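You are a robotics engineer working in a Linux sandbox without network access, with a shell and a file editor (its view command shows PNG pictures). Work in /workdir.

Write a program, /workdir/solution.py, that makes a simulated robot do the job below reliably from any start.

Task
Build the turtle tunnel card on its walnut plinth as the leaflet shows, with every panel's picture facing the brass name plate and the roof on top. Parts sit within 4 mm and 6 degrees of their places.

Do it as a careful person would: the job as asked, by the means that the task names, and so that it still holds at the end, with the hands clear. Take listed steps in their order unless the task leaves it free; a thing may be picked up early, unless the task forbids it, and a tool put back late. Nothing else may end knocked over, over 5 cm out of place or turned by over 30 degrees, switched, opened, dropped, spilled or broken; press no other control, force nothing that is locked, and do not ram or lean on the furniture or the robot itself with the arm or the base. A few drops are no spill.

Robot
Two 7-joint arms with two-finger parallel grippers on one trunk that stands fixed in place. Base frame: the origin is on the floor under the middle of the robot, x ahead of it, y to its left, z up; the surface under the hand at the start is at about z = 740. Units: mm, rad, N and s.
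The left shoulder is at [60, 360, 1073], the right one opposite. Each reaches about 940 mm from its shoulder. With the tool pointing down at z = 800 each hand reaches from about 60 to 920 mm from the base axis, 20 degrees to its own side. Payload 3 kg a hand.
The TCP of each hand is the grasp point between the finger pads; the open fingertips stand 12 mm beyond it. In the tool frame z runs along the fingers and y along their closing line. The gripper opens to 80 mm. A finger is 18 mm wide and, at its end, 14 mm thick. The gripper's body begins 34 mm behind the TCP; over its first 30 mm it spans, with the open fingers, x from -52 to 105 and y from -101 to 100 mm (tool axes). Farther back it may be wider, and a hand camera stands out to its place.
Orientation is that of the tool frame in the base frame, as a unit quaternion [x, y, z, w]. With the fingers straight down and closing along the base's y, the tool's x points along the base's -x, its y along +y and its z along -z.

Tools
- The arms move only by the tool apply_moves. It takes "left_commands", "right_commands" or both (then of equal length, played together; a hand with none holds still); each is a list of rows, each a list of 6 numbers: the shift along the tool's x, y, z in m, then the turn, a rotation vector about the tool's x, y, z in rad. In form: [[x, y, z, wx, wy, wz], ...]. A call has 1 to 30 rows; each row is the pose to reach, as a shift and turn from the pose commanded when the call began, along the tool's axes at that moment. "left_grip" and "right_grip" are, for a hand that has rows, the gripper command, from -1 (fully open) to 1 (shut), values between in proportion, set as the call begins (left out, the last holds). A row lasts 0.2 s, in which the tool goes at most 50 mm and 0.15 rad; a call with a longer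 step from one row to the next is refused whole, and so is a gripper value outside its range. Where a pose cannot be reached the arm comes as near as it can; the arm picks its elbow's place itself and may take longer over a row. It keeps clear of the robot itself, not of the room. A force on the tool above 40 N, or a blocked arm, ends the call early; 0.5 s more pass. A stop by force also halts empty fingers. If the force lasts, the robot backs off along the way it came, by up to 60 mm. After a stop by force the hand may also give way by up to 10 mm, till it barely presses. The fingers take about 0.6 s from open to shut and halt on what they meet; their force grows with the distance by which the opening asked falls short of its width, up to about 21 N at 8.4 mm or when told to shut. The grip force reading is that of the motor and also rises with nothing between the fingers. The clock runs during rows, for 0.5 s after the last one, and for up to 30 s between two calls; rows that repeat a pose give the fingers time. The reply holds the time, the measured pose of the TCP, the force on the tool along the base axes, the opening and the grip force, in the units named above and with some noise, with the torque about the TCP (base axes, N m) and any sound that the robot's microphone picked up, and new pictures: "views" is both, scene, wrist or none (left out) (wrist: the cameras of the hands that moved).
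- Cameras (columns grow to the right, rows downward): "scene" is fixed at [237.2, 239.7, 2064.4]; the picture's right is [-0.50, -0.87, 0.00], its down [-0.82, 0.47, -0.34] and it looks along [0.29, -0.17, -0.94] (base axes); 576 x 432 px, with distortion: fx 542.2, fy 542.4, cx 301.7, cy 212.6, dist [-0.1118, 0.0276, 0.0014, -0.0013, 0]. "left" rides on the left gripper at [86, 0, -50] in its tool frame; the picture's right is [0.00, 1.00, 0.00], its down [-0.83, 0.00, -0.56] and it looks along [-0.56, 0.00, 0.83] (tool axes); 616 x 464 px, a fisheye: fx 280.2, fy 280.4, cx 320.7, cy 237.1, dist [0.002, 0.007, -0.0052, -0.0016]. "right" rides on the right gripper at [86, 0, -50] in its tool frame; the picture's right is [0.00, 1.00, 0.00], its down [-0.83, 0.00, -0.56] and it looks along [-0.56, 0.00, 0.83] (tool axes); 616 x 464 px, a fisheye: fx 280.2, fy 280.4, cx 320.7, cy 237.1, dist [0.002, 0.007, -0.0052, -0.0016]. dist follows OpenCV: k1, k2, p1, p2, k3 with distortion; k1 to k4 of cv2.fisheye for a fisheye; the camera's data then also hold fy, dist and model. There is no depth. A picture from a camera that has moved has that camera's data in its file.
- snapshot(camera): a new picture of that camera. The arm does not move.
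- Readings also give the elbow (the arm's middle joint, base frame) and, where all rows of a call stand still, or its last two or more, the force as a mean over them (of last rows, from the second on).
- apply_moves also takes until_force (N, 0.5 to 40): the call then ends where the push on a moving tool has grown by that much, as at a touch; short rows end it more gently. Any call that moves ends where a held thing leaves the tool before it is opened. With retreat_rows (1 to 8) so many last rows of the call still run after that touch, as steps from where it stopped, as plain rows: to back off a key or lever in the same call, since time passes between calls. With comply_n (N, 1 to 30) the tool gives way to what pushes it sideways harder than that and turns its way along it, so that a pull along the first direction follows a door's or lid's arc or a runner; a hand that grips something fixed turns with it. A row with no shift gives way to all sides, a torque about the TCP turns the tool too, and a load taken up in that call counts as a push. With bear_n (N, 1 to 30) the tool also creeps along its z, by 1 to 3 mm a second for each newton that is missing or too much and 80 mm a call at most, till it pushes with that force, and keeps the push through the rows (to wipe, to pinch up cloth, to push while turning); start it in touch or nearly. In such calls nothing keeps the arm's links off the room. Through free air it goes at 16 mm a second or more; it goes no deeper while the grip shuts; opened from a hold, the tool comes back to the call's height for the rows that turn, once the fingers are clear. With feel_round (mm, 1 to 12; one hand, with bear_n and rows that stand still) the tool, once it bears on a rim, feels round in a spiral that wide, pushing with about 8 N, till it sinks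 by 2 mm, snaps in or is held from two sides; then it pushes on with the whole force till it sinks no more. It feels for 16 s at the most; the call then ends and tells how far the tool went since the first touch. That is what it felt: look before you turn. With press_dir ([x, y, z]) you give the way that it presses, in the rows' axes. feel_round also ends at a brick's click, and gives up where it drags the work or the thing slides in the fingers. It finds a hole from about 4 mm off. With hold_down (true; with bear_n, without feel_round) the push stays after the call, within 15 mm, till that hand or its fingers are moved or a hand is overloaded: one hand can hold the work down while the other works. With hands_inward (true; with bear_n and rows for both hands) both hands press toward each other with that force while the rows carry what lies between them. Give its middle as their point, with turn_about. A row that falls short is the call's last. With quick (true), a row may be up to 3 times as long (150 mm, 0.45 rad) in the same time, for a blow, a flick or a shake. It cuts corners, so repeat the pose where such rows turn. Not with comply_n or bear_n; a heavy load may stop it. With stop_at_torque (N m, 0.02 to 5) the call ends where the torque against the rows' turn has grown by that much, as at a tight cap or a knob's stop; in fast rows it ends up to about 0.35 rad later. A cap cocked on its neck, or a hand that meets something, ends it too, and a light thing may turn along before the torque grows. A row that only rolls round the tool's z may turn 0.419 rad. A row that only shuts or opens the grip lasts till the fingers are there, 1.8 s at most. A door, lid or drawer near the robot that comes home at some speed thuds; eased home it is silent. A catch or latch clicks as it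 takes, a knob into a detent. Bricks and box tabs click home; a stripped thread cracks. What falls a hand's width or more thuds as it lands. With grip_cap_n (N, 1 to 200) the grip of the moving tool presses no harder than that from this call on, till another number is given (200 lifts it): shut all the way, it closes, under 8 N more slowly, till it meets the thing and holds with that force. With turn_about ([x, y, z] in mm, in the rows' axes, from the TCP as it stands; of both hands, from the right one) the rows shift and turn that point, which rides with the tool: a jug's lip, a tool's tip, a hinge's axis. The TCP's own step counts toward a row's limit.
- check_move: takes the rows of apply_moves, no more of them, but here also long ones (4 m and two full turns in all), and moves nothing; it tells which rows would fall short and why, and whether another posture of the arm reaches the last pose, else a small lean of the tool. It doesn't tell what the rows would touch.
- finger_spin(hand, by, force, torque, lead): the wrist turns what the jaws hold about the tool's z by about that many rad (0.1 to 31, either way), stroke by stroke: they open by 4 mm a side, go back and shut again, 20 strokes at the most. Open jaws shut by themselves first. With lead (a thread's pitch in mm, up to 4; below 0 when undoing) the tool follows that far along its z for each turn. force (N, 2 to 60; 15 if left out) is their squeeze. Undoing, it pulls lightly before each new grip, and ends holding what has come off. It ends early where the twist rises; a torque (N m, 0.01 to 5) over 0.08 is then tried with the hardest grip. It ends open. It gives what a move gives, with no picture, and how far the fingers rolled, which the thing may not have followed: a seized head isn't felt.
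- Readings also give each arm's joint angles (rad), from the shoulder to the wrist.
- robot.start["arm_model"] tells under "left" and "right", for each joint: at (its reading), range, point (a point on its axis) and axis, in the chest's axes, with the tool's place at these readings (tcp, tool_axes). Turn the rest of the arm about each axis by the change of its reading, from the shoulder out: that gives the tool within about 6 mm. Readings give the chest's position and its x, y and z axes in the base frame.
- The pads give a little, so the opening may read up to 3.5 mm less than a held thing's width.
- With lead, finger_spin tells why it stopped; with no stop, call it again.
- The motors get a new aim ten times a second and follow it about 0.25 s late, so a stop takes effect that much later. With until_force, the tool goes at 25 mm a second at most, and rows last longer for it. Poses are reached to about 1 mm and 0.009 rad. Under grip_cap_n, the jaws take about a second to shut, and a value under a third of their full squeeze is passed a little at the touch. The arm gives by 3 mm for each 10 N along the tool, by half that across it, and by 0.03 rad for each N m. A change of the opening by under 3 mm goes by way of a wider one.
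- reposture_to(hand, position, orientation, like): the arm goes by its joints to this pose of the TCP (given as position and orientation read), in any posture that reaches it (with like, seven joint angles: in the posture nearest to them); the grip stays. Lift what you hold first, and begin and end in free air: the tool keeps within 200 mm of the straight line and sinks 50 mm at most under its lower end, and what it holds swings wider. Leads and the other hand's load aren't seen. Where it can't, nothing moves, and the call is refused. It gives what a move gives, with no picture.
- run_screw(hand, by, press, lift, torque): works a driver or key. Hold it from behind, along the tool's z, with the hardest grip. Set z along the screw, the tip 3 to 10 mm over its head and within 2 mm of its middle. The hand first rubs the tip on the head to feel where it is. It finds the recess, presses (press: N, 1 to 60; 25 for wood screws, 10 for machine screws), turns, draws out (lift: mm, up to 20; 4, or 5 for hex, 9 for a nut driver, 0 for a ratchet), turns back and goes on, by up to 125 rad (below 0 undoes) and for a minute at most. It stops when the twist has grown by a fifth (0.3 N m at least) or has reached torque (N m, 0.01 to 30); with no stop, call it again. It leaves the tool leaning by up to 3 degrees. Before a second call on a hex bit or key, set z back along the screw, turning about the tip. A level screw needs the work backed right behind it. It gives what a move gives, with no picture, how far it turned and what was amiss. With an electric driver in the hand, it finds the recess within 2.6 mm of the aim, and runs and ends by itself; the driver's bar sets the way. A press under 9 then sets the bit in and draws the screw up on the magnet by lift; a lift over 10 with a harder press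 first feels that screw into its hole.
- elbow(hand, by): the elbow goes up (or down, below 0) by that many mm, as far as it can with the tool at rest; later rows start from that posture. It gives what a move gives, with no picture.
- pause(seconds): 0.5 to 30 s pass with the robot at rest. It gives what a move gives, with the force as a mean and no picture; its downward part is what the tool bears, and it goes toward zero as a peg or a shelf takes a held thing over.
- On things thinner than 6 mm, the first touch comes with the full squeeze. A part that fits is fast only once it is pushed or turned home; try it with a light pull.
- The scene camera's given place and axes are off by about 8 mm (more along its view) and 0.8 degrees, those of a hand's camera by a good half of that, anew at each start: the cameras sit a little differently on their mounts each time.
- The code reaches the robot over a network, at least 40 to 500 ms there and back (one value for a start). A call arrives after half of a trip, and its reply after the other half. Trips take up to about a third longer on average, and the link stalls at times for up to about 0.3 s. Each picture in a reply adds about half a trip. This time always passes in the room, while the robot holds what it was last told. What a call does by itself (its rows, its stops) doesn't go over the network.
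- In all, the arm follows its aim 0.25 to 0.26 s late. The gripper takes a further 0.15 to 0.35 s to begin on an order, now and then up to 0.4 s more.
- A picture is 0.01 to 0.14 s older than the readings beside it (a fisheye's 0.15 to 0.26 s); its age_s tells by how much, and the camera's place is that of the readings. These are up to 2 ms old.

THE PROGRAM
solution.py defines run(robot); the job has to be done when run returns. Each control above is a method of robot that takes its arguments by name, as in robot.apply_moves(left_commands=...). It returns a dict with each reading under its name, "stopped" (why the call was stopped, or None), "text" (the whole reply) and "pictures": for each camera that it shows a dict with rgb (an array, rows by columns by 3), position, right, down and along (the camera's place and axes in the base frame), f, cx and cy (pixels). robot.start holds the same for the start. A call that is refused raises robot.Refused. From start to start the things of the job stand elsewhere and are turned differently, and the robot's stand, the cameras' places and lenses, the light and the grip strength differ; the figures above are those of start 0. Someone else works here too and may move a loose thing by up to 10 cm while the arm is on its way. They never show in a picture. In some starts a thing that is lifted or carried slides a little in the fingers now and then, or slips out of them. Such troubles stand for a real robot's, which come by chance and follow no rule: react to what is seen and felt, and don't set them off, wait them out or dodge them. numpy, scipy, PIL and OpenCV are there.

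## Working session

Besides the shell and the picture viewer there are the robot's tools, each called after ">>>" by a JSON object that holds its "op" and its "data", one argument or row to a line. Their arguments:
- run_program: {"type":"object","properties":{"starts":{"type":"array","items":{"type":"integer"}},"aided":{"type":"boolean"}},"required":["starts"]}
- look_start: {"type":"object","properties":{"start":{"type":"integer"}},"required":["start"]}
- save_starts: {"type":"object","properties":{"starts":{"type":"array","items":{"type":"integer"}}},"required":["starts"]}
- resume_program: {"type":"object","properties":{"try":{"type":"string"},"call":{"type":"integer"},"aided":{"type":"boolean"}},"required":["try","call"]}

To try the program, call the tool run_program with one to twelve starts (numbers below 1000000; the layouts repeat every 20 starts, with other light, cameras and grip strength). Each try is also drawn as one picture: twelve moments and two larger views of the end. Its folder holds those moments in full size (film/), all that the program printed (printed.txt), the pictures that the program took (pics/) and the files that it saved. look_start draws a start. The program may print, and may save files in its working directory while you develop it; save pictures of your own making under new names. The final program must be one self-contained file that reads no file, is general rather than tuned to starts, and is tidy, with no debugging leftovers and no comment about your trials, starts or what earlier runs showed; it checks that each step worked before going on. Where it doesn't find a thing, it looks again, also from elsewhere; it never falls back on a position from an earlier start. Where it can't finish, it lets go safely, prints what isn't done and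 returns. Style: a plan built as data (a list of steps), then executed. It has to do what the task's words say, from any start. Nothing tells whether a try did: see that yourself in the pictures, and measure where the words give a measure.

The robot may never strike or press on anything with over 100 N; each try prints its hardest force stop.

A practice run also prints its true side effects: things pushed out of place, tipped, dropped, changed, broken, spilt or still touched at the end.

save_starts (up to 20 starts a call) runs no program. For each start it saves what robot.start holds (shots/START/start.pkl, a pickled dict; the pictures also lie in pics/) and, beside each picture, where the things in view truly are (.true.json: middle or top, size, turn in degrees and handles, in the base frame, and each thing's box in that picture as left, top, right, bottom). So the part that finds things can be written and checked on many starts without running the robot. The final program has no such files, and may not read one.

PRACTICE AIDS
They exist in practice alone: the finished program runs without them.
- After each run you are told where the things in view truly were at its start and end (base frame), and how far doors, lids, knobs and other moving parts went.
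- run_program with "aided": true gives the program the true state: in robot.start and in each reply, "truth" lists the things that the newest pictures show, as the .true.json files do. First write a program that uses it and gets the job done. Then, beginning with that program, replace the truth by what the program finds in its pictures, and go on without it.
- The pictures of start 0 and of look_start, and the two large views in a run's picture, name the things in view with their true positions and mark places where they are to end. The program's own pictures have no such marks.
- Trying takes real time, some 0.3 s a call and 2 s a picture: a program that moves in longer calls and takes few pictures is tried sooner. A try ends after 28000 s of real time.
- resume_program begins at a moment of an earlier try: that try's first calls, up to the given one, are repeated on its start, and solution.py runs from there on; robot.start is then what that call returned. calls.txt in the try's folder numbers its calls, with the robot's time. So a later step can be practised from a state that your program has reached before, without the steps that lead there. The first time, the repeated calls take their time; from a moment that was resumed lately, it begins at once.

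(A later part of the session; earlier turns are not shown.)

```bash
cd /workdir; grep -n "def sheet" -A18 dev/common.py; for s in 127 128 129 130 131 132; do ls runs/081_start$s/pics/*.png | wc -l; ls runs/081_start$s/pics/*.png | tail -12 | xargs -n1 basename | tr '\n' ' '; echo; done; sed -n 520,1000p solution.py
```

```text
16:def sheet(ims,cols,out='/tmp/m.png'):
17-    ims=list(ims); h=max(i.shape[0] for i in ims); w=max(i.shape[1] for i in ims)
18-    ims=[np.pad(i,((0,h-i.shape[0]),(0,w-i.shape[1]),(0,0))) for i in ims]
19-    while len(ims)%cols: ims.append(ims[0]*0)
20-    cv2.imwrite(out,np.vstack([np.hstack(ims[i:i+cols]) for i in range(0,len(ims),cols)])[:,:,::-1])
21-def pv(T): v=to_vector(T); return np.r_[v[:3],Rotation.from_matrix(T[:3,:3]).as_euler('xyz',degrees=True)]
22-def readlog(d):
23-    out=[]; f=open(f'/workdir/runs/{d}/log.pkl','rb')
24-    while True:
25-        try: out.append(pickle.load(f))
26-        except EOFError: return out
27-class Fake:
28-    def __init__(s,start): s.start=start
29-def logviews(d):
30-    log=readlog(d); arms=Arms(Fake(log[0][2])); vs=[]
31-    for i,(n,kw,r) in enumerate(log[1:],1):
32-        if 'left_position' in r:
33-            for h in arms.hands: h.read(r)
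34-        if n=='snapshot':
89
295_right.png 297_right.png 299_right.png 301_right.png 304_right.png 310_right.png 316_left.png 317_right.png 320_left.png 321_right.png 329_left.png 330_right.png 
81
253_left.png 254_right.png 262_left.png 263_right.png 266_right.png 269_right.png 275_left.png 276_right.png 279_left.png 280_right.png 288_left.png 289_right.png 
83
262_left.png 263_right.png 272_left.png 273_right.png 275_right.png 278_right.png 285_left.png 286_right.png 288_left.png 289_right.png 298_left.png 299_right.png 
107
380_left.png 381_right.png 390_left.png 394_right.png 396_right.png 402_right.png 409_left.png 410_right.png 412_left.png 413_right.png 421_left.png 422_right.png 
81
258_left.png 259_right.png 267_left.png 268_right.png 271_right.png 274_right.png 280_left.png 281_right.png 284_left.png 285_right.png 293_left.png 294_right.png 
81
253_left.png 254_right.png 263_left.png 264_right.png 266_right.png 269_right.png 276_left.png 277_right.png 279_left.png 280_right.png 289_left.png 290_right.png 
CAMERA_PLACE = np.array([86.0, 0.0, -50.0])
CAMERA_AXIS = np.array([-0.562, 0.0, 0.827])
MOST_ROWS = 30
PLAIN_POSTURE = np.array([0.0, 0.4, 0.0, 1.9, 0.0, 0.85, 0.0])
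POSTURE_PULL = 1e-5 * np.array([0.01, 0.01, 6.0, 0.01, 1.0, 0.01, 0.01])
LEAST_ELBOW_BEND, EASY_ELBOW_BEND = 0.55, 0.85
MOST_TWIST = 0.6
EASY_RADIUS = 470.0


class Trouble(Exception):
    """Something did not go as it should."""


class Hand:
    """One arm: its readings, its kinematics, the pose that it was told last and its camera's calibration."""

    def __init__(self, side, start):
        self.side = side
        self.sign = 1 if side == "left" else -1
        model = {name: np.array(value) for name, value in start["arm_model"][side].items()}
        chest = pose_from(start["chest position"], start["chest axes"])
        self.pivots, self.axes = transform(chest, model["point"]), model["axis"] @ chest[:3, :3].T
        self.first_joints, self.limits = model["at"], model["range"]
        self.mount_error = np.eye(4)
        self.camera_offset = np.zeros(3)
        self.exposure = 1.0         # how much brighter than usual its camera shows things
        self.least_y = -np.inf      # of its elbow and wrist
        self.read(start)
        self.first_tool = self.aim = self.tool
        self.aim_doubt = 1.0

    def read(self, reply):
        self.tool = shift(*reply[f"{self.side}_position"])
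        self.tool[:3, :3] = Rotation.from_quat(reply[f"{self.side}_orientation"]).as_matrix()
        self.opening = reply[f"{self.side}_gripper_width"]
        self.force = np.array(reply.get(f"{self.side}_mean force", reply[f"{self.side}_contact_force"]))
        self.joints = np.array(reply[f"{self.side}_joint angles"])

    def chain(self, joints):
        """The tool's pose, and the pivot and axis of each joint, at these joint angles."""
        motion, pivots, axes = np.eye(4), [], []
        turns = Rotation.from_rotvec(self.axes * (joints - self.first_joints)[:, None]).as_matrix()
        for pivot, axis, rotation in zip(self.pivots, self.axes, turns):
            pivots.append(transform(motion, pivot))
            axes.append(motion[:3, :3] @ axis)
            step = shift(*pivot - rotation @ pivot)
            step[:3, :3] = rotation
            motion = motion @ step
        return motion @ self.first_tool, np.array(pivots), np.array(axes)

    def posture(self, pose):
        """Joint angles for this pose with little twist in the arm, or None if it is out of reach."""
        plain = PLAIN_POSTURE.copy()
        plain[0] = np.radians(self.bearing(pose[:3, 3]))
        plain[6] = plain[0] - np.radians(self.swing(pose))
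        joints, low, high = plain, self.limits[:, 0] + 0.1, self.limits[:, 1] - 0.1
        low[3] = LEAST_ELBOW_BEND
        for _ in range(25):
            tool, pivots, axes = self.chain(joints)
            error = np.r_[(pose - tool)[:3, 3] / 1000, Rotation.from_matrix(pose[:3, :3] @ tool[:3, :3].T).as_rotvec()]
            free = (low < joints) & (joints < high)
            slopes = np.c_[np.cross(axes, tool[:3, 3] - pivots) / 1000, axes].T * free
            step = np.linalg.solve(slopes.T @ slopes + np.diag(POSTURE_PULL),
                                   slopes.T @ error + POSTURE_PULL * (plain - joints) * free)
            joints = np.clip(joints + step / max(1, np.abs(step).max() / 0.3), low, high)
            if np.abs(step).max() < 1e-3:
                break
        return joints if np.linalg.norm(error) < 2e-3 else None

    def swing(self, pose):
        """Turn of the hand in degrees: 0 with its camera looking ahead, 90 looking inward."""
        return (-self.sign * (heading(pose @ turn("z", 90)) - 90) + 90) % 360 - 90

    def can_reach(self, pose):
        joints = self.posture(pose)
        return (joints is not None and joints[3] > EASY_ELBOW_BEND and abs(joints[2]) < MOST_TWIST
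                and self.chain(joints)[1][3:, 1].min() > self.least_y)

    def bearing(self, point):
        """Degrees by which the arm turns inward to point at this place."""
        x, y, _ = point - self.pivots[0]
        return -self.sign * np.degrees(np.arctan2(y, x))

    def viewpoint(self, target, swing, tilt, distance, floor):
        """A pose within reach, no lower than floor, from which the camera sees the target.

        The fingers tilt away from the shoulder, so that the forearm need not roll.
        """
        pose = shift(*target)
        for _ in range(4):
            bearing = self.bearing(pose[:3, 3])
            tilted = turn("z", -self.sign * bearing) @ turn("y", -tilt)
            pointing = tilted @ turn("z", self.sign * (bearing - swing)) @ DOWN
            pose = shift(*target) @ pointing @ shift(*(-CAMERA_PLACE - distance * CAMERA_AXIS))
        return self.within_reach(at_height(pose, max(pose[2, 3], floor)))

    def within_reach(self, pose):
        """The pose, shifted toward the shoulder or away from it till the arm gets there."""
        outward = (pose[:3, 3] - self.pivots[0]) * (1, 1, 0)
        radius = np.linalg.norm(outward)
        for new_radius in np.linspace(radius, EASY_RADIUS, 30):
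            shifted = shift(*(new_radius / radius - 1) * outward) @ pose
            if self.can_reach(shifted):
                return shifted
        raise Trouble(f"the {self.side} hand cannot get to where it would look from")


def trace(start, waypoints, pace):
    """Poses through the waypoints, at most pace mm apart, that start and end each leg gently."""
    poses = []
    for end in waypoints:
        distance, angle = gap(start, end)
        if max(distance, angle) < 0.01 and poses:
            continue
        count = max(1, int(np.ceil(max(distance / pace, angle / 7.0))))
        steps = np.array([0.5] + [1.0] * (count - 1) + [0.5]) if count > 1 else np.ones(1)
        poses += [between(start, end, share) for share in np.cumsum(steps) / steps.sum()]
        start = end
    return poses


class Arms:
    """Moves the hands and takes pictures."""

    def __init__(self, robot):
        self.robot = robot
        self.hands = [Hand(side, robot.start) for side in ("left", "right")]

    def other(self, hand):
        return self.hands[1 - self.hands.index(hand)]

    def take_reply(self, hand, end, reply):
        """Reads the reply to a move to end. Returns why that was stopped, or None."""
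        for each in self.hands:
            each.read(reply)
        hand.aim = end
        if reply["stopped"]:
            hand.aim, hand.aim_doubt = hand.tool, 4.0
        return reply["stopped"]

    def play(self, hand, poses, opening=None, **options):
        """One call along these poses. Returns why it was stopped, or None."""
        rows = np.array([to_vector(inverse(hand.aim) @ pose) for pose in poses])
        options[f"{hand.side}_commands"] = (rows * (1e-3, 1e-3, 1e-3, 1, 1, 1)).tolist()
        if opening is not None:
            options[f"{hand.side}_grip"] = 1 - min(opening, 80) / 40
        hand.aim_doubt += gap(hand.aim, poses[-1])[0] / 300
        try:
            stopped = self.take_reply(hand, poses[-1], self.robot.apply_moves(**options))
        except self.robot.Refused as refusal:
            raise Trouble(f"a move was refused: {refusal}") from refusal
        if "bear_n" in options:
            hand.aim, hand.aim_doubt = hand.tool, 4.0
        return stopped

    def move(self, hand, waypoints, pace=30.0, opening=None):
        """Moves the hand through free air in straight lines."""
        poses = trace(hand.aim, waypoints, pace) + [waypoints[-1]]
        for first in range(0, len(poses), MOST_ROWS):
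            stopped = self.play(hand, poses[first:first + MOST_ROWS], opening)
            if stopped:
                raise Trouble(f"a move was stopped: {stopped}")
        distance, angle = gap(hand.aim, hand.tool)
        # The tool lands scattered about its aim, so each landing tells a little about where that is.
        hand.aim_doubt += 10 * (distance > 2.5)
        gain = hand.aim_doubt / (hand.aim_doubt + 1)
        hand.aim, hand.aim_doubt = between(hand.aim, hand.tool, gain), gain
        if distance > 6 or angle > 2.5:
            self.reposture(hand, hand.tool, hand.joints)    # gives up the aim that is out of reach
            raise Trouble(f"the {hand.side} hand fell short of its aim")

    def reposture(self, hand, end, joints):
        """Takes the arm by its joints to this pose and posture. Tells whether it found a way."""
        try:
            reply = self.robot.reposture_to(hand=hand.side, position=end[:3, 3].tolist(), like=joints.tolist(),
                                            orientation=Rotation.from_matrix(end[:3, :3]).as_quat().tolist())
        except self.robot.Refused:
            return False
        hand.aim_doubt = 0.3
        stopped = self.take_reply(hand, end, reply)
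        if stopped:
            raise Trouble(f"a move was stopped: {stopped}")
        return True

    def travel(self, hand, end):
        """Moves the hand through free air by its joints, which keeps the arm untwisted, near a straight line."""
        joints = hand.posture(end)
        if joints is None:
            raise Trouble(f"the {hand.side} hand cannot reach far enough")
        middle = hand.chain((hand.joints + joints) / 2)[0]
        stray = middle[:3, 3] - (hand.aim + end)[:3, 3] / 2
        if gap(hand.aim, end)[0] > 80 and (stray[2] < -8 or np.linalg.norm(stray) > 40):
            self.travel(hand, shift(*-stray) @ middle)
            self.travel(hand, end)
        elif not self.reposture(hand, end, joints):
            self.move(hand, [shift(*-stray) @ middle, end])

    def feel(self, hand, end, force, pace):
        """Moves straight to end, or till the push has grown by force. Tells whether something is in the way."""
        start, before = hand.aim, hand.force
        poses = trace(start, [end], max(pace, gap(start, end)[0] / (MOST_ROWS - 5)))
        stopped = self.play(hand, poses + [end] * 2, until_force=force)
        way = end[:3, 3] - start[:3, 3]
        if stopped:
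            hand.aim = between(start, end, (hand.tool[:3, 3] - start[:3, 3]) @ way / (way @ way))
        return bool(stopped) or (before - hand.force) @ way / np.linalg.norm(way) > 0.7 * force

    def grip(self, hand, opening):
        self.play(hand, [hand.aim] * 3, opening)

    def look(self, hand):
        picture = self.robot.snapshot(camera=hand.side)["pictures"][hand.side]
        return View(picture, hand, [(each.tool, [HAND_OUTLINE, *finger_boxes(each.opening)]) for each in self.hands])

    def look_both(self):
        return [self.look(hand) for hand in self.hands]


# ------------------------------------------------------------------ the plan

UP = (0, 0, 1)
BAR_PLAY = 8.0
BAR_SPARES = (7.0, 13.0)    # for a deep pinch, and for one with the very tips
BAR_LEANS = sorted(product((0, 10, -10, 20, -20, 30, -30), (0, 8, -8, 16, -16), (0, 180)),
                   key=lambda leans: np.hypot(leans[0], 2 * leans[1]))


@dataclass(frozen=True, eq=False)
class Grip:
    """One way to hold a part, in that part's frame."""
    pose: np.ndarray            # of the tool
    width: float
    play: float                 # how much wider than that the fingers come
    way: tuple = UP             # the side that they come from
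    spare: float = 0.0          # by how much the ground may stop them short
    slant: float = 0.0          # degrees by which the pads turn the part as they shut

    def tool(self, part_pose, distance=0.0):
        return part_pose @ shift(*np.multiply(distance, self.way)) @ self.pose @ turn("x", self.slant)


@dataclass(frozen=True, eq=False)
class Bar:
    """Where the fingers can straddle a part that lies flat. The frame has y across it and z out of the face."""
    frame: np.ndarray
    width: float

    def grips(self, part_pose, ground, spare):
        """The grips on it that the ground stops short by less than spare, the most upright first."""
        up, fingers = (part_pose @ self.frame)[2], finger_boxes(self.width + BAR_PLAY)
        upright = np.degrees(np.arctan2(up[0], up[2]))
        for lean, side_lean, half in BAR_LEANS:
            pointing = turn("y", upright + lean) @ turn("x", side_lean) @ turn("z", half) @ DOWN
            tool = self.frame @ pointing
            if abs(pointing[2, 2]) > 0.8 and lowest(part_pose @ tool, fingers) > ground - spare:
                yield Grip(tool, self.width, BAR_PLAY, tuple(-tool[:3, 2]), spare)


@dataclass(frozen=True, eq=False)
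class Kind:
    """How one kind of part stands before use, how it may lie after a fall, and how it is gripped and joined."""
    shape: Shape
    rest_height: float          # of its origin over the board
    stances: list               # the orientations that it may have there
    search_area: tuple          # how far about the plinth it is looked for
    search_step: float
    slack: np.ndarray           # how far a fit may move it from a guess
    holder: Shape = None        # in which it stands there
    falls: list = ()            # the orientations that it may have after a fall
    bare_shape: Shape = None    # with the edges that show only then
    grips: list = ()            # with which it can be put in its place, the best first
    entry: float = 0.0          # height over its place at which it starts to engage
    hover: float = 0.0          # height over its place at which it clears the card
    symmetries: tuple = (np.eye(4),)


@dataclass(frozen=True, eq=False)
class Step:
    """Puts one part in its place, which is given in the plinth's frame."""
    name: str
    kind: Kind
    colours: tuple              # of the part's front and back
    place: np.ndarray
    bars: list = ()
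    marks: np.ndarray = None    # pairs that tell its top from its foot
    hearts: list = ()           # red spots that tell its front from a back of much the same colour


def top_grips(poses, width, plays, slants=(0,)):
    return [Grip(pose @ turn("z", half), width, play, slant=slant)
            for play in plays for slant in slants for pose in poses for half in (0, 180)]


def upright_bars(width, *spots):
    """Bars beside a panel's window, at these spots (y, z)."""
    return [Bar(shift(0, *spot) @ turn("y", 90), width) for spot in spots]


def level_bars(width, *spots):
    """Bars over or under a panel's window, at these spots (y, z)."""
    return [Bar(bar.frame @ turn("z", 90), width) for bar in upright_bars(width, *spots)]


def edge_grip(side, height, half):
    """A grip on a panel's side edge, with the camera toward its foot unless that is turned by a half turn."""
    place = (0, side * (PANEL_WIDTH / 2 + 4), height)
    pose = pose_from(place, [-AXES[2], side * AXES[0], -side * AXES[1]]) @ turn("z", half)
    return Grip(pose, 2, 12, way=(0, side, 0))


def toppled(axis, normal):
    """Orientations of a flat part that has tipped about this axis, standing on its foot or on its side."""
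    tipped = [turn(axis, side * pitch) for pitch in (4, 15, 30, 50, 68, 80, 90, 100, 112) for side in (1, -1)]
    sideways = [stance @ turn(normal, 90) for stance in tipped[:8]]
    return [turn("z", yaw) @ stance for yaw in span(90, 7.5) for stance in tipped + sideways]


ACROSS = turn("z", 90) @ DOWN
PLINTH = Kind(
    plinth_shape(), rest_height=PLINTH_HEIGHT, stances=[turn("z", yaw) for yaw in span(45, 5)],
    search_area=(240, 400), search_step=5.0, slack=freedom(10, 10, 10, 0.01, 0.01, 5))
WALL = Kind(
    wall_shape(), rest_height=TENON_DEPTH, stances=[turn("z", 0), turn("z", 180)],
    search_area=(130, 130), search_step=2.5, slack=freedom(4, 4, 1, 1, 1, 4), falls=toppled("x", "y"),
    holder=Shape().box((-36, -12, -TENON_DEPTH), (36, 12, 0)),
    grips=top_grips([shift(z=WALL_HEIGHT - 12) @ turn("y", -lean) @ DOWN for lean in (0, 10)], 12, [24]),
    entry=TENON_DEPTH, hover=40)
PANEL = Kind(
    panel_shape(HOLDER_LENGTH), rest_height=0, stances=[turn("y", lean) for lean in (-4, 0, 4)],
    search_area=(150, 330), search_step=3.0, slack=freedom(4, 4, 0.2, 0.1, 3, 3),
    falls=toppled("y", "x"), bare_shape=panel_shape(0),
    holder=Shape().box((-7.5, -HOLDER_LENGTH / 2, 0), (7.5, HOLDER_LENGTH / 2, HOLDER_HEIGHT)),
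    grips=top_grips([shift(0, side * offset, PANEL_HEIGHT - 4.5) @ turn("x", -side * lean) @ ACROSS
                     for offset, lean in ((0, 0), (0, 8), (12, 14), (25, 20), (30, 25)) for side in (1, -1)],
                    2, [22, 4])
    + top_grips([shift(z=PANEL_HEIGHT - 3) @ ACROSS], 2, [32], slants=(15, -15, 28, -28, 40, -40)),
    entry=WALL_HEIGHT - 1, hover=108)
ROOF = Kind(
    roof_shape(), rest_height=-4, stances=[turn("z", yaw) for yaw in range(0, 180, 6)],
    search_area=(300, 450), search_step=6.0, slack=freedom(6, 6, 5, 6, 6, 5),
    falls=[turn("z", yaw) @ turn(axis, pitch) for yaw in range(0, 180, 10) for axis in "xy" for pitch in span(45, 15)],
    grips=top_grips([shift(z=20.5) @ turn("x", lean) @ ACROSS for lean in (0, 8, -8, 14, -14)], 13, [26])
    + top_grips([shift(z=20.5) @ DOWN], 48, [26]),
    entry=TAB_HEIGHT, hover=35, symmetries=(turn("z", 0), turn("z", 180)))
WALNUT, IVORY, WHITE = (118, 84, 66), (185, 176, 156), (200, 195, 178)
PLINTH_TOP = (130, 92, 73)
TENON = Bar(shift(z=-11) @ turn("x", 90) @ turn("z", 90), TENON_WIDTH)

PLAN = [
    Step("left wall", WALL, (IVORY, IVORY), shift(y=SLOT_Y), [TENON]),
    Step("right wall", WALL, (IVORY, IVORY), shift(y=-SLOT_Y) @ turn("z", 180), [TENON]),
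    Step("blue bubble panel", PANEL, ((46, 61, 99), WHITE), shift(2 * GROOVE_PITCH, 0, 1),
         [], marks_at((29, 52), (-22, 53.5), (-4, 67), (0, 20.5))),
    Step("teal wave panel", PANEL, ((54, 112, 105), WHITE), shift(GROOVE_PITCH, 0, 1),
         upright_bars(18, (46, 46), (-46, 46))
         + level_bars(22, (25, 69), (-25, 69)) + level_bars(34, (25, 17), (-25, 17)),
         marks_at((18.5, 56), (-6.5, 56), (-31, 56))),
    Step("green turtle panel", PANEL, ((83, 117, 54), WHITE), shift(0, 0, 1),
         upright_bars(13, (48.5, 41)) + level_bars(19, (31.5, 70.5)),
         marks_at((33, 55), (29, 32), (-12, 60), (0, 67.5))),
    Step("pink coral panel", PANEL, ((159, 92, 94), WHITE), shift(-GROOVE_PITCH, 0, 1),
         upright_bars(11, (-49.5, 47)) + level_bars(19, (-28, 70.5)) + level_bars(21, (8, 10.5), (-10, 10.5)),
         marks_at((20, 66), (-20, 66), (-27, 47), (35, 55))),
    Step("cream window panel", PANEL, ((154, 142, 110), WHITE), shift(-2 * GROOVE_PITCH, 0, 1),
         upright_bars(20, (45, 40.5), (-45, 40.5))
         + level_bars(19, (23, 70.5), (-23, 70.5)) + level_bars(20, (23, 10), (-23, 10)),
         marks_at((0, 71.3), (10.5, 70.5), (-10.5, 70.5), (21, 67.5), (-21, 67.5),
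                  *product((46, 41, -41, -46), (74, 11))),
         list(product([0], (43.5, -43.5), (72.5, 9.5)))),
    Step("roof", ROOF, (WALNUT, WALNUT), shift(z=WALL_HEIGHT)),
]


# ------------------------------------------------------------------ the workbench as the robot knows it

SURE, LIKELY, CERTAIN = 0.6, 0.72, 0.8
FAINT_COLOUR, SAME_COLOUR, CLEAR_COLOUR = 0.22, 0.28, 0.4
LEAST_SAMPLES, MOST_BURNT_OUT = 40, 0.2
LOOK_HEIGHT = 135.0
# The gripper's housing, its camera with the block across from that, and the wrist.
GRIPPER_BODY = np.array([[(-25, -101, -145), (25, 101, -34)], [(-53, -17, -145), (108, 17, -44)],
                         [(-46, -46, -145), (46, 46, -105)], [(-80, -101, -260), (80, 101, -145)]], float)
RIGHT_LIMIT = 505.0     # the room ends on the right, so elbow and wrist stay this near to the card there
ON_BOARD = freedom(1.5, 1.5, 0.01, 0.01, 0.01, 1)
IN_SLOT = freedom(0.7, 0.4, 0.1, 0.2, 0.1, 0.4)
IN_PLACE = freedom(1, 1, 1, 1, 1, 1)
ANYHOW = freedom(5, 5, 5, 5, 5, 5)
LOOKS = ((-20, 0), (40, -18), (90, 0), (150, 0))
# Heights over the plinth on which a fallen part may rest: board, holder, table, plinth, walls, tabs.
FLOORS = (-PLINTH_HEIGHT, HOLDER_HEIGHT - PLINTH_HEIGHT, -PLINTH_HEIGHT - BOARD_THICKNESS, 0,
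          WALL_HEIGHT, WALL_HEIGHT + TAB_HEIGHT)


@dataclass(eq=False)
class Thing:
    shape: Shape
    colours: tuple
    pose: np.ndarray = None
    slack: np.ndarray = None    # how far a closer look may move it
    views: list = ()            # that showed it since it was last lost
    home: np.ndarray = None     # where it last stood fit to be taken by its top

    @property
    def centre(self):
        return transform(self.pose, self.shape.centre)


def level(height):
    """The z of this height over the plinth."""
    return TABLE_Z + BOARD_THICKNESS + PLINTH_HEIGHT + height


class Bench:
    """Knows where the things are, looks for them, and gets the hands about among them."""

    def __init__(self, arms):
        self.arms, self.hands = arms, arms.hands
        self.board = Thing(board_shape(), ())
        self.plinth = Thing(PLINTH.shape, (WALNUT, WALNUT))
        self.parts = {step: Thing(step.kind.shape, step.colours) for step in PLAN}
        self.things = [self.plinth, *self.parts.values()]
        self.fixtures = [self.board]
        self.built = []

    # ---- getting about

    def go(self, hand, end):
        """Takes the hand to end, passing over all things."""
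        first, last = (at_height(pose, max(level(LOOK_HEIGHT), pose[2, 3])) for pose in (hand.aim, end))
        if first[2, 3] > hand.aim[2, 3] + 2:
            self.arms.move(hand, [first])
        if max(gap(hand.aim, last)) > 2:
            self.arms.travel(hand, last)
        if last[2, 3] > end[2, 3] + 2:
            self.arms.move(hand, [end])

    def park(self, hand):
        self.go(hand, shift(480, self.plinth.pose[1, 3] + hand.sign * 370, level(245)) @ DOWN)

    def park_both(self):
        for hand in sorted(self.hands, key=lambda hand: hand.tool[2, 3]):
            self.park(hand)

    def look_from(self, hand, target, swing, tilt, distance):
        self.go(hand, hand.viewpoint(target, swing, tilt, distance, level(LOOK_HEIGHT)))
        return self.arms.look(hand)

    def watch_pose(self, hand):
        """From here the hand's camera sees the other hand work on the card."""
        target = transform(self.plinth.pose, (0, 0, 85))
        target[1] += hand.sign * max(0, self.sideways(hand, self.arms.other(hand).aim[:3, 3]))
        return hand.viewpoint(target, 65, 40, 255, level(LOOK_HEIGHT))

    def is_watching(self, hand):
        return gap(hand.aim, self.watch_pose(hand))[0] < 20

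    def watch(self, hand):
        if not self.is_watching(hand):
            self.arms.grip(hand, 80)
            self.go(hand, self.watch_pose(hand))

    def sideways(self, hand, point):
        """How far this point lies from the card toward the hand's own side."""
        return hand.sign * (point[1] - self.plinth.pose[1, 3])

    def nearest_hands(self, point):
        return sorted(self.hands, key=lambda hand: -self.sideways(hand, point))

    def is_clear(self, pose, boxes, part, margin=3):
        """Tells whether boxes at this pose keep off all things but the part."""
        return not any(encloses(boxes, transform(inverse(pose) @ thing.pose, thing.shape.samples[:, :3]), margin)
                       for thing in self.things + self.fixtures if thing is not part and thing.pose is not None)

    # ---- the card

    def set_plinth(self, pose):
        self.plinth.pose = pose
        for step in self.built:
            self.parts[step].pose = pose @ step.place
```

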